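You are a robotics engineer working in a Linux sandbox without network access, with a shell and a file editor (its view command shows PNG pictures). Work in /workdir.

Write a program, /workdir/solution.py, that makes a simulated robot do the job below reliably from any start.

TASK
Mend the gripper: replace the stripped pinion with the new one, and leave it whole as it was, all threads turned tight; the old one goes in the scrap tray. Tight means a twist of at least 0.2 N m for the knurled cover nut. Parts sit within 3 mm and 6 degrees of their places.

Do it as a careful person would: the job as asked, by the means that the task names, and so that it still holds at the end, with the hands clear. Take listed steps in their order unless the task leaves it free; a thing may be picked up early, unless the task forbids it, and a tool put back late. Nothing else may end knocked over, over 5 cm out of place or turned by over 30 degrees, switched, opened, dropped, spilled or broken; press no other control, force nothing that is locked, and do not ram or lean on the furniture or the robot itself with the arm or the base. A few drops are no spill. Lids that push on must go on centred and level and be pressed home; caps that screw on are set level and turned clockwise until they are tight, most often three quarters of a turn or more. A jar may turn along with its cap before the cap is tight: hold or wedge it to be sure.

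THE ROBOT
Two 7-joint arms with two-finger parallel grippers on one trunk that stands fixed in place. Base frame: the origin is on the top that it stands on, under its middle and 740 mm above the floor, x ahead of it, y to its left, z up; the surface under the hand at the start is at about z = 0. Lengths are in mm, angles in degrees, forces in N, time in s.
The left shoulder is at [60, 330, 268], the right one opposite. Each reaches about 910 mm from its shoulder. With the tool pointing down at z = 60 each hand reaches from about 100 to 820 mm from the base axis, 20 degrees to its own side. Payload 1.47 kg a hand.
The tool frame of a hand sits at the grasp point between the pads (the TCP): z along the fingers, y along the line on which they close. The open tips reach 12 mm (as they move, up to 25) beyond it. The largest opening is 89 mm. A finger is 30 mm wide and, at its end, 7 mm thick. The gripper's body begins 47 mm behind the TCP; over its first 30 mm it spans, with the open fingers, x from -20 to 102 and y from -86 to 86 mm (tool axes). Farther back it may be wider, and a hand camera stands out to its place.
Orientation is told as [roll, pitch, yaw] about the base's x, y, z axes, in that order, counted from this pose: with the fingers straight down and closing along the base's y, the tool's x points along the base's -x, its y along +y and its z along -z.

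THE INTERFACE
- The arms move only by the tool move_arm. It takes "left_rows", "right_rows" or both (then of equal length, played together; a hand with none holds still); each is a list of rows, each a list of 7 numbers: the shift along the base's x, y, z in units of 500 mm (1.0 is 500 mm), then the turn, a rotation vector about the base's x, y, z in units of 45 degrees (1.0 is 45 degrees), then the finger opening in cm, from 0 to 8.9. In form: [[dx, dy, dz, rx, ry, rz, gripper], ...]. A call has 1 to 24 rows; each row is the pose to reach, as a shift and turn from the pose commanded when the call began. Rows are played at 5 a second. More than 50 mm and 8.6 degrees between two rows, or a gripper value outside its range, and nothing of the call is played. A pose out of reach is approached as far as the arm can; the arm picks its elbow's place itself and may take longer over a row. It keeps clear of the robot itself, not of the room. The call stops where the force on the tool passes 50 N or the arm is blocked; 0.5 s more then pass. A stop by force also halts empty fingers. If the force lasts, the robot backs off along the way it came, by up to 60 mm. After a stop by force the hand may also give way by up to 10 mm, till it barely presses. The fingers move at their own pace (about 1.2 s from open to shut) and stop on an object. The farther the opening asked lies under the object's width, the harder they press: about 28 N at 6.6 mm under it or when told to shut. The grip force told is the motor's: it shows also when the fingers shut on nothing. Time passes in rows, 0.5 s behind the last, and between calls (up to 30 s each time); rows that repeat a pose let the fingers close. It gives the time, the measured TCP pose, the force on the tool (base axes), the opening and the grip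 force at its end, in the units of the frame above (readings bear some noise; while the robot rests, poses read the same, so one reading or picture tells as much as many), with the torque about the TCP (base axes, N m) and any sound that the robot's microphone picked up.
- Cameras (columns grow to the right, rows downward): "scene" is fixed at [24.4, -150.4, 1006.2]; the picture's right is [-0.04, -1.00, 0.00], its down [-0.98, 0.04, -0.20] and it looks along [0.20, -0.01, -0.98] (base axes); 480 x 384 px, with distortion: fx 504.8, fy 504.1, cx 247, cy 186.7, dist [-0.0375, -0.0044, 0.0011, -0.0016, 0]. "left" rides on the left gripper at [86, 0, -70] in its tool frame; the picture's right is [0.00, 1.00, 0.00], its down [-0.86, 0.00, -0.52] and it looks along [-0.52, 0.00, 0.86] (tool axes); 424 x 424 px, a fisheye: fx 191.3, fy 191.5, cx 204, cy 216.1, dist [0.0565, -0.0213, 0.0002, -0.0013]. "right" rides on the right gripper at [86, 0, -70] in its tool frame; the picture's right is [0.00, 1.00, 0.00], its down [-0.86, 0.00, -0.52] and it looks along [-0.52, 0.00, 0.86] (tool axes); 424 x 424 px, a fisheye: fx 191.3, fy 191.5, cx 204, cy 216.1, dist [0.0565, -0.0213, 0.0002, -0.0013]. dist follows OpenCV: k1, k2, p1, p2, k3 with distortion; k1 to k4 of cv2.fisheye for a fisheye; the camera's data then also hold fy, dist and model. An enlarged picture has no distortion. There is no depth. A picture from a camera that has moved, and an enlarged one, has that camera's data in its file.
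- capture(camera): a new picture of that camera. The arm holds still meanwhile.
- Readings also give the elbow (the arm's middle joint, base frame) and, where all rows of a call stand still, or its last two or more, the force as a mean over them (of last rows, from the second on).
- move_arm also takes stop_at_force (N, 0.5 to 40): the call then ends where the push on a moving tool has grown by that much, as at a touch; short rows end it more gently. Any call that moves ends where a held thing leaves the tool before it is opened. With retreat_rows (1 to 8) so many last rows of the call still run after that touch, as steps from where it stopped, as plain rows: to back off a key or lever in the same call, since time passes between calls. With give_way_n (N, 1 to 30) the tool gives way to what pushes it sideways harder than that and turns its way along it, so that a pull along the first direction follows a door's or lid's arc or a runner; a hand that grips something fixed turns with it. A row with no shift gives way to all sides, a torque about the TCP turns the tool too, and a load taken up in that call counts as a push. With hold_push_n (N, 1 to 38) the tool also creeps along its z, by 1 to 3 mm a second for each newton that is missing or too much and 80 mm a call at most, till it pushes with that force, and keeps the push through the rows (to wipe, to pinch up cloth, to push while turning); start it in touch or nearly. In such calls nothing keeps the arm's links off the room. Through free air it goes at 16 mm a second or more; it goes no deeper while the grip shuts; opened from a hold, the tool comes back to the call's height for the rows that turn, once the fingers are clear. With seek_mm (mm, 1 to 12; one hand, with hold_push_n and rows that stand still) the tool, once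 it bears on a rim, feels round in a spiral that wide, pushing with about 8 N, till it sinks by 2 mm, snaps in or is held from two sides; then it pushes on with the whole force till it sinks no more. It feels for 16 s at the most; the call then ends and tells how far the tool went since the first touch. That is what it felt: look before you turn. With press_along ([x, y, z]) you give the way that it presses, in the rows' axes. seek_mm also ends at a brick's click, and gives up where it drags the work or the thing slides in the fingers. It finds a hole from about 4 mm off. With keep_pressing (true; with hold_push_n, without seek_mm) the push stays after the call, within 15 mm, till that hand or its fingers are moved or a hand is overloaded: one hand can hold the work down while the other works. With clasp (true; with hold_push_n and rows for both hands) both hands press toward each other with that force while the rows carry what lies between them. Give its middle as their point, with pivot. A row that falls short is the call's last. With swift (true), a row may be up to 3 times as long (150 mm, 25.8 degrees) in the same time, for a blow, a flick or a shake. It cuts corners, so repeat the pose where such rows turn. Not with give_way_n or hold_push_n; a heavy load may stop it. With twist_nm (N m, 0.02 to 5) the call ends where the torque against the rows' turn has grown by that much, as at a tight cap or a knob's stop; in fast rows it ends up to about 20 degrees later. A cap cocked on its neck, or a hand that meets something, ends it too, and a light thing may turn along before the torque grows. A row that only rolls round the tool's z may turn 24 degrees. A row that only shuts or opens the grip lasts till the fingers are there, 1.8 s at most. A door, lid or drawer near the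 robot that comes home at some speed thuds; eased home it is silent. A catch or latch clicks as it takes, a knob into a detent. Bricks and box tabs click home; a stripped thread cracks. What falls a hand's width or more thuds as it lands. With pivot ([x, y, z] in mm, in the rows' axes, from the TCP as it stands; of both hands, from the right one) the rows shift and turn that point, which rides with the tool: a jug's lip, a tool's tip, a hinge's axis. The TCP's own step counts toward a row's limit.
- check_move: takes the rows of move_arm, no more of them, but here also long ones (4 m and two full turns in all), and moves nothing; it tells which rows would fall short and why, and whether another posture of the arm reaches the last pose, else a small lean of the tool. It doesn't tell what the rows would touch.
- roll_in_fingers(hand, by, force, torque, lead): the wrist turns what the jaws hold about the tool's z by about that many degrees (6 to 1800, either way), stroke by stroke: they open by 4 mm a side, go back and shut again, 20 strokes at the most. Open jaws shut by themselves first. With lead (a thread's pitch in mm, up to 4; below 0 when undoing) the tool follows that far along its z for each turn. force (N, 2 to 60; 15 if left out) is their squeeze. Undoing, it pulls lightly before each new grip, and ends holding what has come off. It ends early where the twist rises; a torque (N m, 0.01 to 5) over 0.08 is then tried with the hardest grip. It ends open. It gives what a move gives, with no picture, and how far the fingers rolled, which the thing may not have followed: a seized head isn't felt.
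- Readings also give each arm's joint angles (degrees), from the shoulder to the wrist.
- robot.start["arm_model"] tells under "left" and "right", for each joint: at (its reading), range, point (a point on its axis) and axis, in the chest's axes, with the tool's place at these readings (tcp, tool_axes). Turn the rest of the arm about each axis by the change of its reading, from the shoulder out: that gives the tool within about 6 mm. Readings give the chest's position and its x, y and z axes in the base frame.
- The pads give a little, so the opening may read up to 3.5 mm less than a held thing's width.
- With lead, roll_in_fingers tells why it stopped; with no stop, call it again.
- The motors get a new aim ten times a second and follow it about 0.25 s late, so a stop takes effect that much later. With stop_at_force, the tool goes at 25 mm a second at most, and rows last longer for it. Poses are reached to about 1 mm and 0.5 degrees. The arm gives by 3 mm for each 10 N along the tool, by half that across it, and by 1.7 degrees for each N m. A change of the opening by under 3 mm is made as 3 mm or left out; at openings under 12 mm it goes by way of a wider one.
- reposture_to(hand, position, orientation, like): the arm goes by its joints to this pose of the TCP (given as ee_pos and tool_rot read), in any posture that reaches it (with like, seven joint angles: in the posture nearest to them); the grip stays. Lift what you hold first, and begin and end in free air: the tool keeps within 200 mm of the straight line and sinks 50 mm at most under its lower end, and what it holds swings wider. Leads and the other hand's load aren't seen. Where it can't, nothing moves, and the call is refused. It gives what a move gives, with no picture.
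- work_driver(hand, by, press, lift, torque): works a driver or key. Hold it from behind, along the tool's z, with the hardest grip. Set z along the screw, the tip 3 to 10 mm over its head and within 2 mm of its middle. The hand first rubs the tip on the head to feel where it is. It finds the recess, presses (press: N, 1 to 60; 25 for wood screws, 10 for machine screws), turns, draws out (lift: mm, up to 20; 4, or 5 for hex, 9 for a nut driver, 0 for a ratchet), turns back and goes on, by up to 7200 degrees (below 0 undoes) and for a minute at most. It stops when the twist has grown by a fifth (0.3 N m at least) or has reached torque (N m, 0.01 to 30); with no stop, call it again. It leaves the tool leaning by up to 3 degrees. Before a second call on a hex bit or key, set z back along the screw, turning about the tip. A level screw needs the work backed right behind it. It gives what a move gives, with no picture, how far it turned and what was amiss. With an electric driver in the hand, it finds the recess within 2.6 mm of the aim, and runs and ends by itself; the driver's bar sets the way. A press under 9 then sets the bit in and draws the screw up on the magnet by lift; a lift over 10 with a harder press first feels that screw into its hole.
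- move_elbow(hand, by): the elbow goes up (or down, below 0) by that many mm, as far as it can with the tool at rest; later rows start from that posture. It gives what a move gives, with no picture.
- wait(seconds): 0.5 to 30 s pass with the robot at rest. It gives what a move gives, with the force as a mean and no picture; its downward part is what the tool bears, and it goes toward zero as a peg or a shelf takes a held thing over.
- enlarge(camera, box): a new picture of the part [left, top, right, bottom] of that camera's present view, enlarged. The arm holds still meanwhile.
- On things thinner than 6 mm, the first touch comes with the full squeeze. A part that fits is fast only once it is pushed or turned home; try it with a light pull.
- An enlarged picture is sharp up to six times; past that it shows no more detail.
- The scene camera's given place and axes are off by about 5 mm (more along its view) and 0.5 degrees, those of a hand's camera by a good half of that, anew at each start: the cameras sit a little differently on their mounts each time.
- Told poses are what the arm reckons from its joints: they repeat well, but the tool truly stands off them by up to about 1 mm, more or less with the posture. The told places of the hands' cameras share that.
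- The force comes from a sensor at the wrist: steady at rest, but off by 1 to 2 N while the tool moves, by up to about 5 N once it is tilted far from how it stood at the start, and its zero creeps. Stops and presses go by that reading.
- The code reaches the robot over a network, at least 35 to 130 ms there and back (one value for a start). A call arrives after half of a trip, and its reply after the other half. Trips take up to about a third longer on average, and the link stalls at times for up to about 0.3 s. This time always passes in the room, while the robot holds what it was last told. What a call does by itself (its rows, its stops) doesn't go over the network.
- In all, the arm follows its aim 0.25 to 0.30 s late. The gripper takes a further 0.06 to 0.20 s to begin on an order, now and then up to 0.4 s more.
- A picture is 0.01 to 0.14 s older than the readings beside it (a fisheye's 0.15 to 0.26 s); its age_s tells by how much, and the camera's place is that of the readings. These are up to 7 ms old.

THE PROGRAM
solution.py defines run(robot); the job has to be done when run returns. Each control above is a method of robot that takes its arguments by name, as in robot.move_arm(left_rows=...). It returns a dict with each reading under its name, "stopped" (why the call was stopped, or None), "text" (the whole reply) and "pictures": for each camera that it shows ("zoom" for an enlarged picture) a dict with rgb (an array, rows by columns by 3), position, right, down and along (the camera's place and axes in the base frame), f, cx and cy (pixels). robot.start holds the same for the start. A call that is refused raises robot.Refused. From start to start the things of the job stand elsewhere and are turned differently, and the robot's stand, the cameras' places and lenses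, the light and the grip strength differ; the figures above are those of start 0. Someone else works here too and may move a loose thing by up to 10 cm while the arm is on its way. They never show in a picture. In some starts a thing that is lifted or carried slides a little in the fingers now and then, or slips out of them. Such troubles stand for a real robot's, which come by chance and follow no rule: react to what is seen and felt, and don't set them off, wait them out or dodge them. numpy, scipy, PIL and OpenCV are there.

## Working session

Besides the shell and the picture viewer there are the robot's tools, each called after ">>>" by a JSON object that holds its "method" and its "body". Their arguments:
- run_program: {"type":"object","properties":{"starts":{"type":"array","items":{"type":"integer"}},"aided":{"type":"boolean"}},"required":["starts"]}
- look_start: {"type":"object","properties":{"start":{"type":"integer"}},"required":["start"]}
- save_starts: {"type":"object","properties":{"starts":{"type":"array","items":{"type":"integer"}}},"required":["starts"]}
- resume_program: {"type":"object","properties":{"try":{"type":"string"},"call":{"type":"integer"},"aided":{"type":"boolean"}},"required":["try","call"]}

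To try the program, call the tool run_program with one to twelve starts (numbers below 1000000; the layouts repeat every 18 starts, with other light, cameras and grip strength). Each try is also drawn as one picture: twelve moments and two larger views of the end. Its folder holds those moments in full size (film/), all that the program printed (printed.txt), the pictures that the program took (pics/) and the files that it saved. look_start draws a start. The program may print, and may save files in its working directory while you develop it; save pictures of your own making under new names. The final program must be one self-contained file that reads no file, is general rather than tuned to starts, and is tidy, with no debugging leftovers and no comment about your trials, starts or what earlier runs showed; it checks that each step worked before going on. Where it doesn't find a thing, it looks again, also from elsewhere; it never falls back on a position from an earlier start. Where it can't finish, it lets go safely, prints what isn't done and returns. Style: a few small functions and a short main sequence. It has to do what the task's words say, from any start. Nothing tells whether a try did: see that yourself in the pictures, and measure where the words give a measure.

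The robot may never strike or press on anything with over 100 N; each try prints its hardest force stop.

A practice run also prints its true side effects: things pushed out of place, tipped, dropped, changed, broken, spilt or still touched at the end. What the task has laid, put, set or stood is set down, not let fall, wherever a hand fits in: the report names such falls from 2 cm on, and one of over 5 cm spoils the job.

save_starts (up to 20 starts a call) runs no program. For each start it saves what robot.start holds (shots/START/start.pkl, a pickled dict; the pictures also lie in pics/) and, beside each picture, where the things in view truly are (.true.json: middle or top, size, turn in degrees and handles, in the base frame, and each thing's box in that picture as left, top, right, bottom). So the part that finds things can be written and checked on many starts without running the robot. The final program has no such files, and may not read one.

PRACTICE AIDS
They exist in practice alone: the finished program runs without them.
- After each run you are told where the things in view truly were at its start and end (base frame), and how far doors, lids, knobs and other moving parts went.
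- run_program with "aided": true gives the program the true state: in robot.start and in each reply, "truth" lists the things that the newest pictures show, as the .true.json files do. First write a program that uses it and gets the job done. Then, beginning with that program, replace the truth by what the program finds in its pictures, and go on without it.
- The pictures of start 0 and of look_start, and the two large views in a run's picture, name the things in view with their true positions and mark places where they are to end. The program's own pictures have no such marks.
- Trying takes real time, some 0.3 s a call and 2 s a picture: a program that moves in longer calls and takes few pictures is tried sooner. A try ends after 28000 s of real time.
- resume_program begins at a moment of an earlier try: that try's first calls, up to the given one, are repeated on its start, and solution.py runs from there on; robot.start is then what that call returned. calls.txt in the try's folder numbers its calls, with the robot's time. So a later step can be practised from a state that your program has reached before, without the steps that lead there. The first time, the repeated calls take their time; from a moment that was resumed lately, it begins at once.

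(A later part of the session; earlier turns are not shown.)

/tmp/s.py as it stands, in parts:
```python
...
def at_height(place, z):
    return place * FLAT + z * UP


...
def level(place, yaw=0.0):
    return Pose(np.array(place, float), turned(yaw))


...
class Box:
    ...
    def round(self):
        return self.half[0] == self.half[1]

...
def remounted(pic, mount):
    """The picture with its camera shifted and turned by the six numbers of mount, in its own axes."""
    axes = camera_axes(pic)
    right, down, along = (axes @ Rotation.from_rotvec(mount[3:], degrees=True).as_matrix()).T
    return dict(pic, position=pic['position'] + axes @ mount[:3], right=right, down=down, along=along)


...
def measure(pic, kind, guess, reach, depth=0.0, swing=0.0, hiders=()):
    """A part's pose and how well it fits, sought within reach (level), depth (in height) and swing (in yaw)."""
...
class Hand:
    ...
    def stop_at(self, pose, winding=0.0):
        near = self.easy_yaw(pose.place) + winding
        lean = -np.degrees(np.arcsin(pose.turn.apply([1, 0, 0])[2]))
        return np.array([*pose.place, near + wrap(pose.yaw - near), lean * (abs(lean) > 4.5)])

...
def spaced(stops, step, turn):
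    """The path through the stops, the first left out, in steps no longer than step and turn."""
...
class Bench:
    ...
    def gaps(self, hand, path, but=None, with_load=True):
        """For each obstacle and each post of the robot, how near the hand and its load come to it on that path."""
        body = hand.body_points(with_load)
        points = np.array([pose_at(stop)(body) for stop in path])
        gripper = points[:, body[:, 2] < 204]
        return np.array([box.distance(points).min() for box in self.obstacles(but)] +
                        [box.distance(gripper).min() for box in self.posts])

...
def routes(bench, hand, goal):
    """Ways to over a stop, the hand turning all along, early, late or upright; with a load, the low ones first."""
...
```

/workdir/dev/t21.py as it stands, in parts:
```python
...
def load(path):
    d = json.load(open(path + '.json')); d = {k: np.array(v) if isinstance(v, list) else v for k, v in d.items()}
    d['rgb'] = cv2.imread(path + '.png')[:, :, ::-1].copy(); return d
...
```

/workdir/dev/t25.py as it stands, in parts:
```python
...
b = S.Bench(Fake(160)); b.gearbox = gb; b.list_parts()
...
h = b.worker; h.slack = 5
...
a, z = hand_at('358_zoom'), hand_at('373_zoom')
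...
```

```bash
cd /workdir/dev; cat >> t25.py <<'EOF'
names = ['tray'] * 4 + ['leaflet', 'backdrop', 'plate', 'motor', 'housing', 'lugs', 'jaw-', 'jaw+', 'stud', 'shaft', 'stud']
r = next(iter(S.routes(b, h, goal)))
path = [h.stop, *S.spaced([h.stop, *r, goal], 5, 3)]
print(dict(zip(names, b.gaps(h, path).round(1))))
print('start', dict(zip(names, b.gaps(h, r[:1]).round(1))), r[0])
h.load = None; h.opening = 26
pic = S.remounted(load(f'/workdir/runs/{run}/pics/358_zoom'), mount)
pose, score = S.measure(pic, S.NEW_PINION, S.level([219, -139, 26]), 12, swing=11); print(pose.place, score)
g = h.stop_at(S.level(S.at_height(a.place, 37.5), a.yaw))
print('grip', dict(zip(names, b.gaps(h, [g], but=b.new).round(1))))
EOF
python3 t25.py | tail -4
```

```text
{'tray': np.float64(164.4), 'leaflet': np.float64(162.7), 'backdrop': np.float64(228.3), 'plate': np.float64(30.1), 'motor': np.float64(35.8), 'housing': np.float64(0.8), 'lugs': np.float64(20.8), 'jaw-': np.float64(4.7), 'jaw+': np.float64(37.6), 'stud': np.float64(13.0), 'shaft': np.float64(10.0)}
start {'tray': np.float64(295.7), 'leaflet': np.float64(192.6), 'backdrop': np.float64(228.3), 'plate': np.float64(88.9), 'motor': np.float64(59.4), 'housing': np.float64(13.0), 'lugs': np.float64(74.6), 'jaw-': np.float64(25.6), 'jaw+': np.float64(131.5), 'stud': np.float64(81.5), 'shaft': np.float64(92.3)} [ 218.67 -139.38  131.5    62.68    0.  ]
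[ 221.6 -133.3   26. ] 0.6878298427087398
grip {'tray': np.float64(255.9), 'leaflet': np.float64(149.5), 'backdrop': np.float64(228.3), 'plate': np.float64(21.9), 'motor': np.float64(42.0), 'housing': np.float64(1.5), 'lugs': np.float64(49.9), 'jaw-': np.float64(3.5), 'jaw+': np.float64(91.7), 'stud': np.float64(52.7), 'shaft': np.float64(66.4)}
```

```bash
cd /workdir/runs/040_start160; python3 - <<'EOF'
import cv2, numpy as np
a = [cv2.resize(cv2.imread(f'pics/{n}.png'), (700, 700), interpolation=cv2.INTER_CUBIC) for n in ('344_left', '373_zoom')]
f = cv2.imread('film/07_437s.png'); print(f.shape)
f = cv2.resize(f, (int(f.shape[1] * 700 / f.shape[0]), 700), interpolation=cv2.INTER_CUBIC)
cv2.imwrite('/workdir/dev/m160e.png', np.hstack([a[0], f]))
EOF
```

```text
(400, 640, 3)
```

View /workdir/dev/m160e.png

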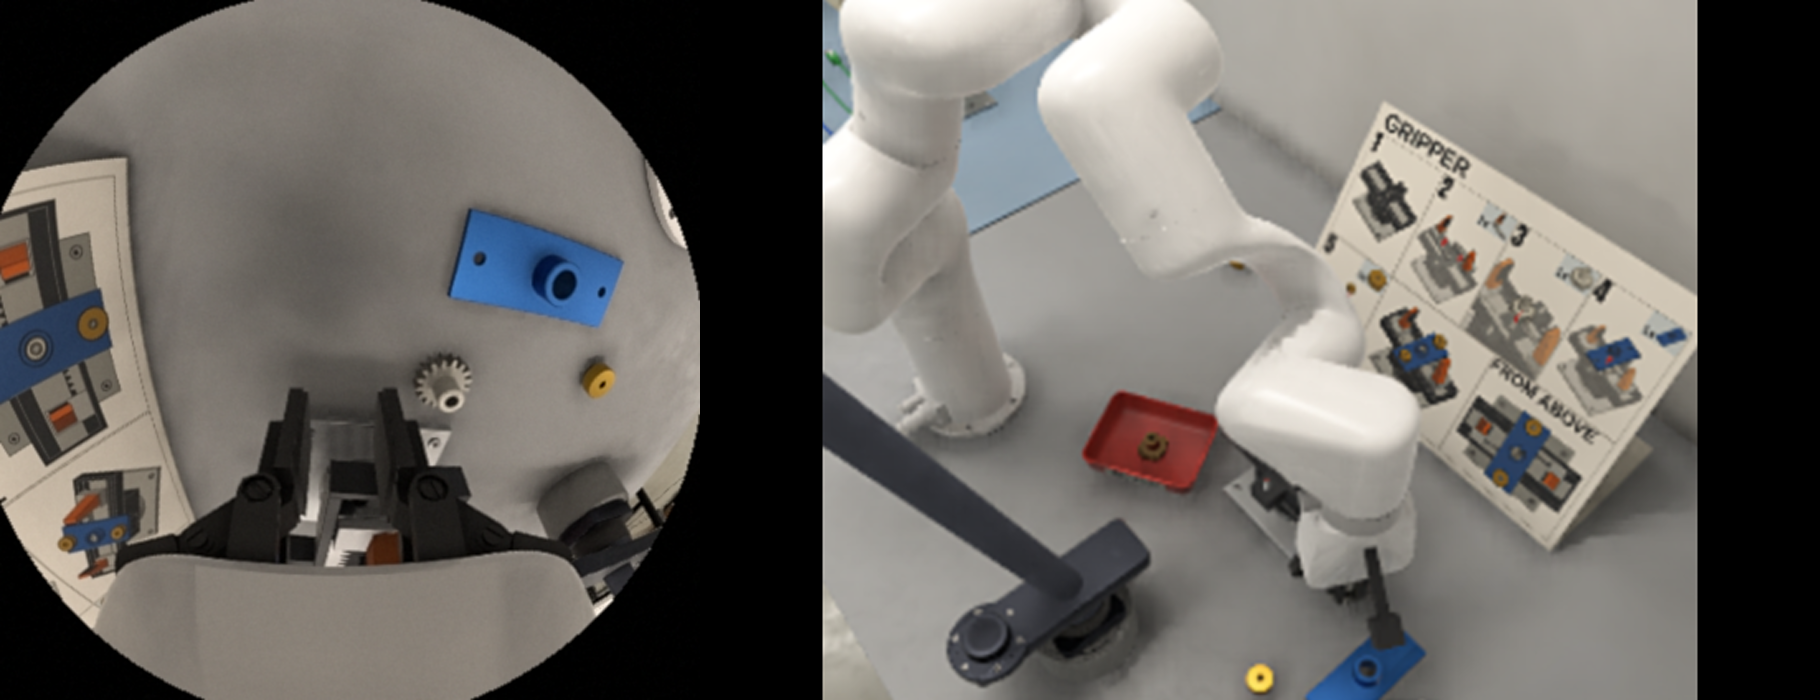

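```bash
cd /workdir/dev; wc -l src/*.py ../solution.py; grep -n "JAW\|def set_jaws\|def push_back\|def is_in_place\|def time_racks\|def check_jaws" src/*.py
```

```text
   260 src/a_head.py
   281 src/b_see.py
   439 src/c_hand.py
   629 src/d_job.py
   154 src/z_dev.py
  1592 ../solution.py
  3355 total
src/a_head.py:211:JAW_OFFSET = 55.5        # the tops of the two jaws, from the gearbox's middle along its x
src/a_head.py:212:JAW_TOP = 140
src/a_head.py:213:JAW_PLAY = 1.8           # a jaw that has slid farther than this is pushed back
src/a_head.py:232:JAW_EDGES = np.concatenate([
src/a_head.py:246:JAW = Kind('jaw', (), JAW_EDGES, JAW_EDGES, [((0, 0, -5), (10, 3.5, 5))], 14.5, 180, 0)
src/c_hand.py:274:        sides = [self.gearbox * level((JAW_TOP - COVER_TOP) * UP, yaw) for yaw in (90, -90)]
src/c_hand.py:275:        self.jaws = [Part(JAW, side * level([0, JAW_OFFSET, 0]), None) for side in sides]
src/d_job.py:519:def is_in_place(bench, jaw):
src/d_job.py:524:    return sees(hand, jaw, 12) and abs(jaw.seat.inverse()(jaw.pose.place)[1]) < JAW_PLAY
src/d_job.py:527:def push_back(hand, jaw):
src/d_job.py:530:    if close_in(hand, moved_to(start, jaw.seat.place + JAW.grip * UP)):
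src/d_job.py:536:def set_jaws(bench):
src/d_job.py:541:            dev_log('JAW off', jaw.seat.inverse()(jaw.pose.place))  #DEV
src/d_job.py:574:def time_racks(bench):
src/d_job.py:598:def check_jaws(bench):
```

```bash
cd /workdir/dev; cat src/d_job.py
```

```text
# ---------------------------------------------------------------- looking round

def overviews(bench, hand, centre):
    """Pictures from high up: from over the centre first, then from places round it."""
    for shift in ([0, 0, 0], [0, -170, 0], [0, 170, 0], [150, -170, 0], [150, 170, 0], [-100, 0, 0]):
        poses = [level(at_height(centre + shift, z), yaw) * level([ahead, 0, 0])
                 for yaw, ahead, z in product((0, 45, -45, 90, -90), (86, 0), (HIGH + 50, HIGH))]
        stops = [hand.stop_at(pose) for pose in poses if STRETCH - 30 < span(pose.place, hand.shoulder) < REACH[1]]
        try:
            travel(bench, hand, [stop for stop in stops if abs(hand.winding(stop)) < WRIST])
        except NoWay:
            continue
        yield hand.look()


def find_gearbox(bench):
    """Its rough pose: from the first pictures, or else from new ones."""
    ahead = np.array([300.0, 0, 0])
    first = bench.robot.start['pictures']
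    for pic in chain((first[name] for name in ('left', 'right', 'scene')),
                     *(overviews(bench, hand, ahead + [0, 150 * hand.sign, 0]) for hand in bench.hands)):
        pose = spot_gearbox(pic, ahead)
        if pose:
            return pose
    raise Trouble('the gripper to be mended is not to be seen')


def views_round(bench, hand, centre, radius, height=CRUISE, aside=0, hiders=()):
    """Enlarged pictures of a place, with the camera on different sides of it and past the hiders."""
    pics, outward = [], (centre - hand.shoulder) * FLAT
    easier = 75 * np.sign(STRETCH - span(outward, 0)) * outward / span(outward, 0)
    for winding, rise in ((-110, 40), (-35, 0), (40, 30), (115, 0)):
        yaw = hand.easy_yaw(centre) + winding
        poses = [level(at_height(centre + share * easier, z + rise), yaw + off) * level([0, y, 0])
                 for share, y, z, off in product((0, 1, 2), (aside, -aside, 0), (height, CRUISE), (0, 20, -20, 40))]
        with suppress(NoWay):
            travel(bench, hand, [hand.stop_at(pose) for pose in poses if hand.reaches(pose.place)
                                 and in_sight(pose(CAMERA_PLACE), centre[None], hiders).all()])
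            pics.append(hand.look(centre, radius))
    return pics


def survey(bench):
    """Finds everything, chooses the arm that does the work and calibrates its camera."""
    for hand in bench.hands:
        hand.follow(with_height(hand.stop, HIGH + 70))
    bench.gearbox = find_gearbox(bench)
    if not bench.worker.reaches(bench.gearbox.place, STUD_OFFSET):
        bench.worker, bench.helper = bench.helper, bench.worker
    hand = bench.worker
    park(bench, bench.helper)
    for overview in overviews(bench, hand, bench.gearbox.place):
        bench.gearbox = spot_gearbox(overview, bench.gearbox.place) or bench.gearbox
        bench.leaflet = spot_leaflet(overview, bench.gearbox.place) or bench.leaflet
        bench.notice(overview)
        if bench.tray and bench.leaflet:
            break
    if not bench.tray:
        raise Trouble('the scrap tray is not to be seen')
    hand.fingers(60)
    hand.mount, bench.gearbox = calibrate(views_round(bench, hand, bench.gearbox.place, 75), bench.gearbox)
    hand.slack = 5
    dev_log('CAL', hand.mount, bench.gearbox.place, bench.gearbox.yaw, 'tray', bench.tray.pose.place, 'leaflet', bench.leaflet and bench.leaflet.pose.place)  #DEV
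    bench.list_parts()
    bench.notice(remounted(overview, hand.mount))


def sees(hand, part, reach):
    """Looks closely at where the part should be; true, and its pose is taken, if it stands there."""
    kind = part.kind
    pic = hand.look(part.pose.place - kind.height / 2 * UP, kind.half[1] + reach + 8)
    pose, score = measure(pic, kind, part.pose, reach, swing=min(kind.period / 2, 11.25))
    if score < GOOD_FIT or (kind is NUT and score < measure(pic, FLIPPED_NUT, pose, 5)[1]):
        return False
    part.pose = pose
    return True


def sits_at(hand, part, place):
    """Lets go of the part and looks closely at it; true if it sits at that place on the gearbox."""
    hand.open_for(part)
    hand.rise(50)
    pic = hand.look(place, part.kind.half[1] + 16)
    pose, score = measure(pic, part.kind, level(place, part.pose.yaw), 4, depth=14, swing=min(part.kind.period / 2, 6))
    if score > GOOD_FIT:
        part.pose = pose
    sight = (place - pic['position']) / np.linalg.norm(place - pic['position'])
    across, along = np.linalg.norm(np.cross(pose.place - place, sight)), (pose.place - place) @ sight
    dev_log('SITS', part.kind.name, 'across', across, 'along', along)  #DEV
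    if score < GOOD_FIT or across > 2 or abs(along) > 4:
        return False
    part.pose = level(place, pose.yaw)
    return True


def colour_masks(bench, hand, part, centre, radius, **viewpoint):
    """Views of a place from several sides, and where each shows the part's colour on no other part."""
    pics = views_round(bench, hand, centre, radius, **viewpoint)
    if len(pics) < 2:
        raise NoWay(f'the {hand.side} camera cannot be brought round the {part.kind.name}')
    table = TopView(hand.look(), centre).table
    views = [TopView(pic, centre, 1.2 * radius, radius / 120, table) for pic in pics]
    others = [Box(box.pose, np.add(box.half, 1.5)).corners() for other in bench.parts
              if other.pose and other is not part and bench.cover not in (part, other)
              for box in boxes_at(other.pose, other.kind.solids)]
    paper = [Box(bench.leaflet.pose, np.add(LEAFLET_HALF, 5))] if bench.leaflet else []
    tint = np.add(part.kind.tint, [[0, 0], [bench.in_tray(centre), 0]])    # the tray reddens what lies in it
    return views, [view.mask(tint) & ~view.mask(TRAY_TINT) & ~view.silhouette(others) & view.in_sight(paper, down_to=0)
                   for view in views]


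def locate(bench, hand, part):
    """Looks from afar, then closely, round where the part should be; true, and its pose is taken, if it lies there."""
    kind, centre = part.kind, at_height(part.pose.place, 50)
    places = (grid(centre * FLAT, 125, 5).reshape(-1, 1, 3) + np.arange(5, 125, 5)[:, None] * UP).reshape(-1, 3)
    places = places[np.all([box.distance(places) > 9 for box in bench.posts + [bench.leaflet] if box], axis=0)]
    centre = densest(*colour_masks(bench, hand, part, centre, 160), 2 * kind.half[1], places)
    if centre is None:
        return False
    hiders = [box for box in bench.hiders(part) if box.distance(centre) > 0]
    views, masks = colour_masks(bench, hand, part, centre, 1.3 * kind.half[1] + 20,
                                height=centre[2] + 90, aside=120, hiders=hiders)
    pose = lying_pose(views, masks, hiders, kind, centre, bench.floor(centre))
    part.pose = pose or part.pose
    return bool(pose)


def guesses(bench, hand, part):
    """Where to look for a part: where it was, wherever a wider view shows something like it, and on the gearbox."""
    centre = bench.gearbox.place
    if part.pose:
        centre = part.pose.place
        yield part.pose
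    for pic in chain(overviews(bench, hand, centre), overviews(bench, hand, bench.gearbox.place)):
        bench.notice(pic)
        yield from bench.sightings(pic, part)[:2]
    yield part.seat


# ---------------------------------------------------------------- handling

def square_grips(bench, hand, part):
    """The stops at which the upright hand takes the standing part, the best first: the cover lengthwise if it can."""
    def stops(step, backs):
        poses = any_yaw(part.pose.place + part.kind.grip * UP, step, part.pose.yaw)
        return ranked(bench, hand, [pose * level([back, 0, 0]) for back in backs for pose in poses], but=part)

    if part is bench.cover:
        yield from stops(180, [0])
    yield from stops(7.5, [0, -6] if part is bench.new else [0])


def righting(body, kind, hold, leans=LEANS):
    """How near to upright a hand with these points can stand a part that is held so; its lean and height then."""
    options = []
    for lean in leans:
        pose, fingers = leaning(lean) * hold, leaning(lean)(body)[:, 2].min()
        fall = kind.lowest(pose) - fingers
        options.append((pose.tilt + 0.05 * abs(lean) + 5 * max(fall - 12, 0), lean, -fingers - min(fall, 0)))
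    return min(options)


def leaning_grips(bench, hand, part, anyhow=False):
    """The stops at which the hand takes the part as it lies, across its handle or anyhow; first those that right it."""
    handle, body = boxes_at(part.pose, [part.handle])[0], hand.body_points()
    across, along, axis = handle.pose.turn.as_matrix().T
    lines = turned(np.arange(0, 360, 7.5)).apply([0, 1, 0])
    skews = abs(lines @ axis) if handle.round else np.linalg.norm(np.cross(lines, across), axis=1)
    yaws = np.arange(0, 360, 15) if anyhow and handle.round else 7.5 * np.flatnonzero(skews < skews.min() + 0.15)
    shifts = ((-8, 6), (8, 6), (0, 6)) if anyhow else ((0, 0), (0, 6))
    poses = []
    for end, lean, (aside, extra) in product([0] if handle.round else [-38, 0, 38], (0, -20, 20, -30, 40, 60), shifts):
        point = handle.pose.place + end * along
        sink = leaning(lean)([[15, 0, -25], [-15, 0, -25]])[:, 2].min()
        offset = leaning(lean) * level([aside - 15 * np.sin(np.radians(lean)), 0, 14 + extra])
        offset.place[2] = max(offset.place[2], handle.corners()[:, 2].min() + 2 - point[2] - sink)
        poses += [level(point, yaw) * offset for yaw in yaws]

    def effort(stop):
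        hold = pose_at(stop).inverse() * part.pose
        return max(righting(body, part.kind, hold)[0], 20) // 15, hold.tilt // 15

    def is_untried(stop):
        return all(np.linalg.norm(stop - tried) > 15 for tried in bench.tried_grips)

    yield from sorted(filter(is_untried, ranked(bench, hand, poses, but=part)), key=effort)


def close_in(hand, goal):
    """Advances the open fingers to the stop or until they touch; false if that is well short of it."""
    hand.follow(backed(goal, 30))
    if not hand.follow(goal, step=4, stop_at_force=6):
        return True
    near = np.linalg.norm((hand.stop - goal)[:3]) < 7
    hand.follow(backed(hand.stop, 2 if near else 40))
    return near


def reach_for(bench, hand, part):
    """Brings the open fingers round the standing part; false if it does not stand where it was thought to."""
    def grips():
        return chain(square_grips(bench, hand, part), leaning_grips(bench, hand, part))

    part.makeshift = None
    hand.open_for(part)
    with suppress(NoWay):
        travel(bench, hand, (with_height(backed(stop, 50), CRUISE) for stop in grips()))
        if sees(hand, part, 16):
            seen = part.pose
            goal = travel(bench, hand, grips(), hover=50, but=part)
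            return sees(hand, part, 5) and close_in(hand, moved_to(goal, goal[:3] + part.pose.place - seen.place))
    return False


def reach_for_fallen(bench, hand, part):
    """The same for a part that has been seen to lie any way up, on the table or on something."""
    kind, pose = part.kind, part.pose
    if pose.tilt < 15 and kind.lowest(pose) < bench.floor(pose.place) + 3:
        part.pose = bench.standing(kind, pose.place, pose.yaw)
        if reach_for(bench, hand, part):
            return True
        part.pose = pose
    handles = [kind.solids[-1], kind.bulk] if pose.tilt < 40 and kind is not NUT else [kind.bulk]
    for anyhow, part.makeshift in product((False, True), handles):
        hand.open_for(part)
        with suppress(NoWay):
            goal = travel(bench, hand, leaning_grips(bench, hand, part, anyhow), hover=50, but=part)
            bench.tried_grips.append(goal)
            return close_in(hand, goal)
    raise NoWay(f'the {hand.side} hand cannot get at the {kind.name}')


def lift(hand, part):
    """Draws the gripped part up, the way the hand came; false if a light pull does not free it."""
    hold = hand.pose.inverse() * part.pose
    hand.load, hand.hold = part, Pose(hold.place * [1, 0, 1], hold.turn)
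    start, way = hand.stop, 45 if hand.stop[4] else part.kind.entry + 7
    if hand.is_held_back() or hand.follow(backed(hand.stop, way), step=4, stop_at_force=12):
        hand.follow(start, step=4, stop_at_force=12)
        hand.load = None
    return hand.load is part


def grab(hand, part):
    """Shuts the fingers on the part and lifts it; if it does not come, the hand draws back without it."""
    start = hand.stop
    with suppress(Slipped):
        if hand.shut_on(part) and lift(hand, part):
            return True
    hand.fingers(max(hand.width, part.width) + 2 * hand.slack)
    hand.back_away(start)
    return False


def pick_up(bench, hand, part):
    """Tries to pick the part up from about where it is thought to be."""
    for _ in range(TRIES):
        if part.pose.tilt > 0.1 or not reach_for(bench, hand, part):
            believed = part.pose
            bench.notice(hand.look())
            if part.pose is not believed and hand.reaches(part.pose.place):
                continue
            if not hand.reaches(part.pose.place) or not locate(bench, hand, part):
                break
            if not reach_for_fallen(bench, hand, part):
                continue
        if grab(hand, part):
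            break


def take(bench, hand, part):
    """Finds the part and picks it up. What lies out of the hand's reach, the other arm brings nearer."""
    for guess in islice(guesses(bench, hand, part), 2 * TRIES):
        part.pose = guess
        if hand is bench.worker and not hand.reaches(guess.place):
            with_helper(bench, part, set_between)
        with suppress(NoWay):
            pick_up(bench, hand, part)
        if hand.load is part:
            return
    raise Trouble(f'the {part.kind.name} could not be picked up')


def carry(bench, hand, part, deliver):
    """Takes the part and delivers it. One that is lost on the way is taken again, and stood up if it had toppled."""
    for _ in range(2 * TRIES):
        try:
            if hand.load is not part:
                take(bench, hand, part)
            if (part.makeshift or hand.hold.tilt > 4) and deliver is not to_tray:
                set_aside(bench, hand)
            elif deliver(bench, hand):
                return
        except Slipped as slip:
            print(slip)
    raise Trouble(f'the {part.kind.name} could not be brought to its place')


def with_helper(bench, part, deliver):
    withdraw(bench, bench.worker)
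    carry(bench, bench.helper, part, deliver)
    withdraw(bench, bench.helper)
    park(bench, bench.helper)


def hover_over(bench, hand, spots, height, but=None, leans=LEANS):
    """Brings the held part that high over the first of the spots on which it can be stood; returns the stop there."""
    _, lean, depth = righting(hand.body_points(with_load=False), hand.load.kind, hand.hold, leans)
    offset = Pose(-at_height((leaning(lean) * hand.hold)(hand.load.kind.bulk[0]), -depth), pitched(lean))
    stops = (ranked(bench, hand, [pose * offset for pose in any_yaw(spot)], but)[:12 if lean else 6] for spot in spots)
    return travel(bench, hand, chain.from_iterable(stops), height, but)


def set_down(bench, hand, goal):
    """Lowers the held part until it touches and lets go; true if it is then seen standing there."""
    hand.follow(raised(goal, 16), step=28)
    if not hand.follow(raised(goal, -15), step=1.5, stop_at_force=3):
        raise Trouble(f'the {hand.load.kind.name} does not come to stand')
    part = hand.release()
    part.pose = bench.standing(part.kind, part.pose.place, part.pose.yaw)
    hand.back_away(hand.stop)
    return sees(hand, part, 10)


def free_spots(bench, hands, near):
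    """Places on the table that these hands reach with ease, with much room and near that place, the best first."""
    spots = grid(at_height(bench.gearbox.place, 0), 400, 20).reshape(-1, 3)
    apart = [span(spots, hand.pose.place) > 270 for hand in bench.hands if not hand.load]
    spots = spots[np.all([spots[:, 0] > 90, *apart, *(hand.reaches(spots, 35) for hand in hands)], axis=0)]
    cramped = sum(np.maximum(STRETCH - span(spots, hand.shoulder), 0) for hand in hands)
    short_of_tray = in_sight(at_height(near, 0), spots, [bench.tray])
    merit = np.minimum(bench.room(spots), 110) - 0.1 * span(spots, near) - 0.2 * cramped + 30 * short_of_tray
    return spots[np.argsort(-merit)[:80:8]]


def set_aside(bench, hand, hands=None):
    for _ in range(TRIES):
        goal = hover_over(bench, hand, free_spots(bench, hands or [hand], hand.pose.place), LOW)
        bench.notice(hand.look())
        if bench.gaps(hand, [goal]).min() > 0:
            return set_down(bench, hand, goal)
    raise Trouble(f'there is no room for the {hand.load.kind.name}')


def set_between(bench, hand):
    return set_aside(bench, hand, bench.hands)


def is_scrapped(bench, hand):
    """Whether a view from above shows the old pinion in the tray."""
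    for pic in islice(overviews(bench, hand, bench.tray.pose.place), 2):
        bench.notice(pic)
        if any(bench.in_tray(pose.place) for pose in bench.sightings(pic, bench.old)):
            return True
    return False


def to_tray(bench, hand):
    for _ in range(TRIES):
        spots = [at_height(bench.tray.pose([x, y, 0]), TRAY_FLOOR) for x, y in product((0, 15, -15), (0, 30, -30))]
        goal = hover_over(bench, hand, [spot for spot in spots if hand.reaches(spot)], 100, but=bench.tray, leans=[0])
        bench.tray = spot_tray(hand.look(), goal[:3]) or bench.tray
        if bench.in_tray((pose_at(goal) * hand.hold)(bench.old.kind.bulk[0]), 26):
            return set_down(bench, hand, goal) or is_scrapped(bench, hand)
    raise Trouble('the scrap tray is not to be found')


def see_hold(hand):
    """Measures how the part lies in the fingers; false if it does not show upright."""
    kind, guess = hand.load.kind, hand.pose * hand.hold
    pic = hand.look(guess.place - kind.height / 2 * UP, kind.half[1] + 14)
    pose, score = measure(pic, replace(kind, outline=kind.shaded), guess, 4, depth=8, swing=4 * (kind is COVER),
                          hiders=boxes_at(hand.pose, hand.solids()[:2]))
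    dev_log('HOLD', hand.hold.place, hand.hold.yaw, '->', (hand.pose.inverse() * pose).place, (hand.pose.inverse() * pose).yaw)  #DEV
    if score > GOOD_FIT:
        hold = hand.pose.inverse() * pose
        hand.hold = level(hold.place, hold.yaw)
    return score > GOOD_FIT


def touch_down(hand, goal):
    """Lowers the held part until it touches; returns how far over the goal the hand then is."""
    hand.follow(with_height(hand.stop, goal[2] - 5), step=1.2, stop_at_force=5)
    dev_log('TOUCH', hand.load.kind.name, 'off', hand.stop - goal)  #DEV
    return hand.stop[2] - goal[2]


def feel_home(hand, goal):
    """Lowers the held part, feeling for its shaft or studs and for the gaps of the racks; true if it goes on."""
    kind = hand.load.kind
    if touch_down(hand, goal) > 0.65 * kind.entry:
        hand.seek()
        dev_log('SEEK', kind.name, 'off', hand.stop - goal)  #DEV
    for yaw in (4, -8, 12, -16, 20):
        if kind is NEW_PINION and abs(hand.stop[2] - goal[2] - RACK_HEIGHT) < 3:
            hand.follow(hand.stop_for(hand.pose * hand.hold * level(2 * UP, yaw)))
            touch_down(hand, goal)
    return hand.stop[2] - goal[2] < 0.65 * kind.entry


def put_on(bench, hand, fit):
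    """Brings the held part over its seat and fits it from there; if that fails, the part is set aside."""
    part, kind = hand.load, hand.load.kind
    seats = any_yaw(part.seat.place, max(kind.period, 15), part.seat.yaw)
    stops = ranked(bench, hand, [seat * hand.hold.inverse() for seat in seats])
    hovers = [raised(stop, kind.entry + 16) for stop in stops
              if abs(hand.winding(stop)) < WRIST - FIRST_TURN * (kind is NUT)
              and bench.gaps(hand, [stop], with_load=False).min() > 0]
    if hovers:
        hover = travel(bench, hand, hovers)
        seat = level(part.seat.place, (pose_at(hover) * hand.hold).yaw)
        for _ in range(3):
            if not see_hold(hand):
                break
            goal = hand.stop_for(seat)
            hand.follow(raised(goal, kind.entry + 8))
            hand.follow(raised(goal, kind.entry + 3))
            if fit(hand, goal):
                return True
            hand.follow(with_height(hand.stop, hover[2]), step=8)
    set_aside(bench, hand)
    return False


def to_seat(bench, hand):
    """Puts the held pinion or cover on; true if it is then seen to sit there."""
    part = hand.load
    return put_on(bench, hand, feel_home) and sits_at(hand, hand.release(), part.seat.place)


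# ---------------------------------------------------------------- the nuts

def new_grip(bench, nut, turns, direction):
    """Grips the nut, so many turns up its thread, wound back for a stroke in that direction; returns its length."""
    hand = bench.worker
    top = at_height(nut.seat.place, COVER_TOP + THREAD_PITCH * np.clip(turns, 0, THREAD_TURNS))
    nut.pose = level(top)
    hand.open_for(nut)
    hand.roll(-direction * hand.roll_room(-direction, bench.posts))
    hand.follow(moved_to(hand.stop, top + NUT.grip * UP))
    stroke = hand.roll_room(direction, bench.posts)
    if not hand.shut_on(nut) or stroke < 55:
        raise Trouble('the nut cannot be turned')
    return stroke


def unscrew(bench, nut):
    """Turns the nut until a light pull lifts it, and keeps it in the fingers."""
    hand, turns = bench.worker, 0.0
    if not any(reach_for(bench, hand, nut) for _ in range(TRIES)):
        raise Trouble('the nut cannot be gripped')
    while turns < 2 * THREAD_TURNS:
        stroke = new_grip(bench, nut, turns, 1)
        hand.roll(stroke)
        turns += stroke / 360
        nut.pose = level(hand.pose.place - NUT.grip * UP)
        if turns > THREAD_TURNS - 0.1 and lift(hand, nut):
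            return
    raise Trouble('the nut does not come off')


def start_thread(hand, goal):
    """Feels the held nut onto its stud and gives it a first turn; lets go, and is true, if it withstands a pull."""
    touch_down(hand, goal)
    hand.seek()
    dev_log('SEEK nut off', hand.stop - goal)  #DEV
    hand.follow(hand.stop_for(hand.pose * hand.hold * level(np.zeros(3), -FIRST_TURN)))
    if not hand.is_held_back():
        return False
    nut = hand.release()
    hand.follow(moved_to(hand.stop, nut.seat.place + NUT.grip * UP))
    return True


def to_stud(bench, hand):
    return put_on(bench, hand, start_thread)


def run_down(bench, nut):
    """Turns the started nut until it bears on the cover; false if it never does."""
    hand, turns = bench.worker, THREAD_TURNS
    while turns > -2:
        stroke = new_grip(bench, nut, turns, -1)
        hand.rise(-THREAD_PITCH)
        if hand.roll(-stroke, twist_nm=0.13):
            dev_log('BEARS in the stroke from', turns)  #DEV
            return True
        turns -= stroke / 360
    return False


def tighten(bench, nut):
    """Turns the nut until the pads slip, then grips it anew; true if it withstands a tight twist."""
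    hand = bench.worker
    hand.roll(54 - new_grip(bench, nut, 0, -1), twist_nm=TOO_TIGHT)
    hand.open_for(nut)
    hand.rest()
    idle = hand.twist
    hand.shut_on(nut)
    hand.rest()
    dev_log('TWIST idle', idle, 'gripped', hand.twist)  #DEV
    return hand.roll(-48, pace=4, twist_nm=max(TIGHT + idle - hand.twist, 0.1))


def fit_nut(bench, nut):
    """Puts the nut on and screws it down; true if it ends on the cover and tight."""
    hand = bench.worker
    for _ in range(TRIES):
        carry(bench, hand, nut, to_stud)
        tight = run_down(bench, nut) and any(tighten(bench, nut) for _ in range(TRIES))
        if sits_at(hand, nut, at_height(nut.seat.place, COVER_TOP)):
            return tight
        unscrew(bench, nut)
    return False


# ---------------------------------------------------------------- the jaws

def is_in_place(bench, jaw):
    """Brings the open fingers over a jaw of the gearbox; true if it is seen not to have slid."""
    hand, jaw.pose = bench.worker, jaw.seat
    hand.fingers(60)
    travel(bench, hand, ranked(bench, hand, any_yaw(at_height(jaw.seat.place, CRUISE), 180, jaw.seat.yaw)))
    return sees(hand, jaw, 12) and abs(jaw.seat.inverse()(jaw.pose.place)[1]) < JAW_PLAY


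def push_back(hand, jaw):
    """Shuts the fingers round the place of the jaw below them, which slides it there."""
    start = hand.stop
    if close_in(hand, moved_to(start, jaw.seat.place + JAW.grip * UP)):
        hand.fingers(0)
        hand.fingers(60)
    hand.follow(start)


def set_jaws(bench):
    """Pushes back the jaws that have slid; true if both are then in their places."""
    untouched = True
    for jaw in bench.jaws:
        if not is_in_place(bench, jaw):
            dev_log('JAW off', jaw.seat.inverse()(jaw.pose.place))  #DEV
            push_back(bench.worker, jaw)
            untouched = False
    return untouched or all(is_in_place(bench, jaw) for jaw in bench.jaws)


# ---------------------------------------------------------------- the job

def take_off_nuts(bench):
    for nut in bench.nuts:
        try:
            unscrew(bench, nut)
        except Slipped as slip:
            print(slip)
        carry(bench, bench.worker, nut, set_aside)


def take_off_cover(bench):
    carry(bench, bench.worker, bench.cover, set_aside)


def scrap_old_pinion(bench):
    try:
        carry(bench, bench.worker, bench.old, to_tray)
    except NoWay:
        carry(bench, bench.worker, bench.old, set_between)
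        with_helper(bench, bench.old, to_tray)


def fit_new_pinion(bench):
    carry(bench, bench.worker, bench.new, to_seat)


def time_racks(bench):
    """If the new pinion meshes a tooth off, so that it keeps a jaw from its place, it is fitted anew."""
    for _ in range(3):
        if set_jaws(bench):
            return
        carry(bench, bench.worker, bench.new, set_aside)
        set_jaws(bench)
        fit_new_pinion(bench)


def fit_cover(bench):
    carry(bench, bench.worker, bench.cover, to_seat)


def fit_nuts(bench):
    if not all([fit_nut(bench, nut) for nut in bench.nuts]):
        raise Trouble('a nut does not get tight')


def check_tray(bench):
    if not is_scrapped(bench, bench.worker):
        scrap_old_pinion(bench)


def check_jaws(bench):
    if not set_jaws(bench):
        raise Trouble('a jaw is off its place')


def let_go(bench):
    """Sets down whatever is still held and takes the hands away."""
    for hand in bench.hands:
        try:
            if hand.load:
                set_aside(bench, hand)
            if hand is bench.worker and bench.gearbox:
                hand.fingers(min(hand.width + 10, 89))
                withdraw(bench, hand)
        except (Trouble, bench.robot.Refused) as trouble:
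            print(f'The {hand.side} hand could not be taken away: {trouble}')


def run(robot):
    robot = DevRobot(robot)  #DEV
    bench = Bench(robot)
    steps = [survey, take_off_nuts, take_off_cover, scrap_old_pinion, fit_new_pinion, time_racks, fit_cover, fit_nuts,
             check_tray, check_jaws]
    try:
        while steps:
            dev_log('==== STEP', steps[0].__name__)  #DEV
            steps[0](bench)
            steps.pop(0)
    except (Trouble, robot.Refused) as trouble:
        dev_trace()  #DEV
        print(f'Stopped: {trouble}. Not done:', ', '.join(step.__name__.replace('_', ' ') for step in steps))
    let_go(bench)
```

```bash
cd /workdir/dev; cat src/a_head.py
```

```text
"""Mend the rack gripper: nuts off, cover off, change the pinion, cover on, nuts tight.

Lengths are in mm, angles in degrees, forces in N and twists in N m. The gripper that is being
mended is called the gearbox here, to tell it from the robot's own hands. A part's place is the
middle of its top face; its yaw is that of a hand that grips it, the fingers closing along its y.
"""
from contextlib import suppress
from dataclasses import dataclass, replace
from functools import cached_property
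from itertools import chain, combinations, islice, product

import cv2
import numpy as np
from scipy.ndimage import gaussian_filter1d, maximum_filter1d
from scipy.optimize import differential_evolution, least_squares
from scipy.spatial.transform import Rotation

UP = np.array([0.0, 0.0, 1.0])
FLAT = np.array([1.0, 1.0, 0.0])


class Trouble(Exception):
    """A step did not work out."""


class NoWay(Trouble):
    """The hand cannot get there."""


class Slipped(Trouble):
    """The part is no longer in the fingers."""


# ---------------------------------------------------------------- geometry

def wrap(angle, period=360.0):
    return (angle + period / 2) % period - period / 2


def heading(vector):
    return np.degrees(np.arctan2(vector[1], vector[0]))


def turned(yaw):
    return Rotation.from_euler('z', yaw, degrees=True)


def pitched(lean):
    return Rotation.from_euler('y', lean, degrees=True)


def span(a, b):
    """Distance between two places, seen from above."""
    return np.linalg.norm((np.asarray(a, float) - b)[..., :2], axis=-1)


def at_height(place, z):
    return place * FLAT + z * UP


def grid(centre, half, cell):
    """A level square of points round the centre."""
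    line = np.arange(-round(half / cell), round(half / cell) + 1) * cell
    x, y = np.meshgrid(line, line, indexing='ij')
    return centre + np.stack([x, y, 0 * x], axis=-1)


@dataclass
class Pose:
    place: np.ndarray
    turn: Rotation

    @property
    def yaw(self):
        return heading(self.turn.apply([1, 0, 0]))

    @property
    def tilt(self):
        return np.degrees(np.arccos(np.clip(self.turn.apply(UP)[2], -1, 1)))

    def inverse(self):
        return Pose(-self.turn.inv().apply(self.place), self.turn.inv())

    def __call__(self, points):
        return np.asarray(points, float) @ self.turn.as_matrix().T + self.place

    def __mul__(self, other):
        return Pose(self(other.place), self.turn * other.turn)


def level(place, yaw=0.0):
    return Pose(np.array(place, float), turned(yaw))


def any_yaw(place, step=15, first=0):
    return [level(place, first + yaw) for yaw in np.arange(0, 360, step)]


def leaning(lean):
    return Pose(np.zeros(3), pitched(lean))


@dataclass(eq=False)
class Box:
    """A box or, if it is square, the cylinder in it."""
    pose: Pose
    half: tuple

    @property
    def round(self):
        return self.half[0] == self.half[1]

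    def distance(self, points):
        local = abs(self.pose.inverse()(points))
        if self.round:
            local[..., 0], local[..., 1] = span(local, 0), 0
        return np.linalg.norm(np.maximum(local - self.half, 0), axis=-1)

    def rise_over(self, points, margin):
        """How far points have to rise to be clear above the box."""
        up = self.pose.turn.inv().apply(UP) + 1e-9
        middle, half = -self.pose.inverse()(points) / up, np.add(self.half, margin) / abs(up)
        enter, leave = (middle - half).max(axis=-1), (middle + half).min(axis=-1)
        return np.where(enter < leave, leave, 0)

    def points(self):
        """A lattice that fills the box, finer in a small one."""
        cell = 7 if max(self.half) < 30 else max(16, min(self.half) / 1.8)
        lines = [np.linspace(-h, h, 2 + int(2 * h / cell)) for h in self.half]
        return self.pose(np.stack(np.meshgrid(*lines), axis=-1).reshape(-1, 3))

    def corners(self):
        rim = ring(1, count=16)[:, 0] if self.round else np.array(list(product((-1, 1), (-1, 1), [0])))
        return self.pose(np.concatenate([rim - UP, rim + UP]) * self.half)


def boxes_at(pose, solids):
    return [Box(pose * level(middle), half) for middle, half in solids]


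# ---------------------------------------------------------------- the parts

def ring(radius, z=0.0, y=0.0, count=32):
    """Edge points of a circle. Like every outline: rows of a point and the direction across the edge."""
    out = turned(np.arange(count) * 360 / count).apply([1, 0, 0])
    return np.stack([out * radius + [0, y, z], out], axis=1)


def edge(start, end, count):
    points = np.linspace(start, end, 2 * count + 1)[1::2]
    across = np.cross(np.subtract(end, start), UP) / span(end, start)
    return np.stack([points, np.tile(across, (count, 1))], axis=1)


def repeated(outline, count):
    return np.concatenate([outline @ turned(k * 360 / count).as_matrix().T for k in range(count)])


@dataclass(eq=False)
class Kind:
    name: str
    tint: tuple          # lowest and highest log(red / green) and log(green / blue), the table's being zero
    outline: np.ndarray
    shaded: np.ndarray   # its outline in the shade of the fingers
    solids: list         # middles and half sizes of the boxes that hold it, from its foot up
    grip: float          # height of the TCP over its top
    period: float        # it looks the same after this turn
    entry: float         # how far it slides onto its shaft or studs

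    @property
    def bulk(self):
        """Its widest solid."""
        return max(self.solids, key=lambda solid: solid[1])

    @property
    def half(self):
        return self.bulk[1]

    @property
    def height(self):
        return self.solids[0][1][2] - self.solids[0][0][2]

    @cached_property
    def pieces(self):
        """The corners of each of its solids."""
        return [box.corners() for box in boxes_at(level(np.zeros(3)), self.solids)]

    def lowest(self, pose):
        return min(pose(corners)[:, 2].min() for corners in self.pieces)


@dataclass(eq=False)
class Part:
    kind: Kind
    seat: Pose           # where it rests on the gearbox
    pose: Pose           # where it was last seen; None if it has not been
    makeshift: tuple = None   # the solid by which it is gripped after a fall, in place of its top one

    @property
    def handle(self):
        return self.makeshift or self.kind.solids[-1]

    @property
    def width(self):
        return 2 * self.handle[1][0]


STUD_OFFSET = 47         # the two studs, from the gearbox's middle along its y
COVER_TOP = 101          # top of the cover's boss and of the tight nuts; the gearbox's pose is counted here
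PINION_TOP = 96
JAW_OFFSET = 55.5        # the tops of the two jaws, from the gearbox's middle along its x
JAW_TOP = 140
JAW_PLAY = 1.8           # a jaw that has slid farther than this is pushed back
RACK_HEIGHT = 10
THREAD_TURNS = 6
THREAD_PITCH = 1.0
TIGHT = 0.22             # the twist that a nut has to withstand
TOO_TIGHT = 0.4
GEARBOX_SOLIDS = [((0, 0, -97), (63, 53, 4)), ((0, 0, -70), (43, 33, 23)),               # base plate and motor
                  ((0, 0, -33.5), (93, 33, 13.5)), ((0, 0, -30.5), (12, 58, 10.5)),      # housing and lugs
                  *(((x, 0, 9.5), (11, 15, 29.5)) for x in (-61, 61)),                   # jaws
                  *(((0, y, -13), (4, 4, 7)) for y in (-STUD_OFFSET, 0, STUD_OFFSET))]   # studs and shaft

NUT_EDGES = np.concatenate([ring(3.3, count=24), ring(12.75, count=48)])
COVER_EDGES = np.concatenate([
    ring(8.6), ring(12.3),
    repeated(np.concatenate([ring(3.6, -15, STUD_OFFSET, 12), edge((24, -58, -15), (24, 58, -15), 16),
                             edge((-24, 58, -15), (24, 58, -15), 8)]), 2)])
TEETH = repeated(np.concatenate([edge((15.5, 1.55, -16), (18, 0.6, -16), 2),
                                 edge((15.5, -1.55, -16), (18, -0.6, -16), 2),
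                                 edge((13.4, 2.2, -16), (13.2, 3.1, -16), 1)]), 16)
JAW_EDGES = np.concatenate([
    repeated(np.concatenate([edge((-9, 3.5, 0), (9, 3.5, 0), 12), edge((10, -3, 0), (10, 3, 0), 6)]), 2),
    edge((-8, -6.4, -2), (8, -6.4, -2), 8)])

NUT = Kind('nut', ((0.03, 0.35), (0.42, 2.0)), NUT_EDGES, np.concatenate([ring(3.3, count=24), ring(12.6, count=48)]),
           [((0, 0, -12.5), (8, 8, 2.5)), ((0, 0, -5), (13, 13, 5))], 14.5, 1, 3)
FLIPPED_NUT = replace(NUT, outline=np.concatenate([ring(3.3, count=24), ring(8), ring(12.75, -5, count=48)]))
COVER = Kind('cover', ((-2.0, -1.5), (-0.3, -0.2)), COVER_EDGES, COVER_EDGES,
             [((0, 0, -17.5), (24, 58, 2.5)), ((0, 0, -7.5), (13, 13, 7.5))], 12, 180, 15)
NEW_PINION = Kind('new pinion', ((-0.02, 0.022), (0.07, 0.12)),
                  np.concatenate([ring(4.2, -0.2), ring(8.05, -0.8), TEETH]),
                  np.concatenate([ring(4.65), ring(7.25), TEETH]),
                  [((0, 0, -21), (18, 18, 5)), ((0, 0, -8), (8, 8, 8))], 11.5, 22.5, 19)
OLD_PINION = replace(NEW_PINION, name='stripped pinion', tint=((0.08, 0.2), (0.35, 0.6)))
JAW = Kind('jaw', (), JAW_EDGES, JAW_EDGES, [((0, 0, -5), (10, 3.5, 5))], 14.5, 180, 0)
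CLOSED = replace(COVER, name='closed gearbox', outline=np.concatenate([
    COVER_EDGES[abs(COVER_EDGES[:, 0, 1]) < 32], repeated(NUT_EDGES + [[0, STUD_OFFSET, 0], [0, 0, 0]], 2)]))
GOOD_FIT = 0.42

TRAY_TINT = ((0.35, -0.15), (2.0, 0.25))
TRAY_HALF = (50, 65, 14)
TRAY_WALLS = [*(((x, 0, 0), (2, 65, 14)) for x in (-48, 48)), *(((0, y, 0), (50, 2, 14)) for y in (-63, 63))]
TRAY_FLOOR = 4
PAPER_TINT = ((-0.02, 0.04), (0.1, 0.16))
LEAFLET_HALF = (30, 210, 149)    # with the prop behind its sheet
LEAFLET_LEAN = 27
LEAFLET_DEPTH = 90               # how far its prop reaches back from its middle
```

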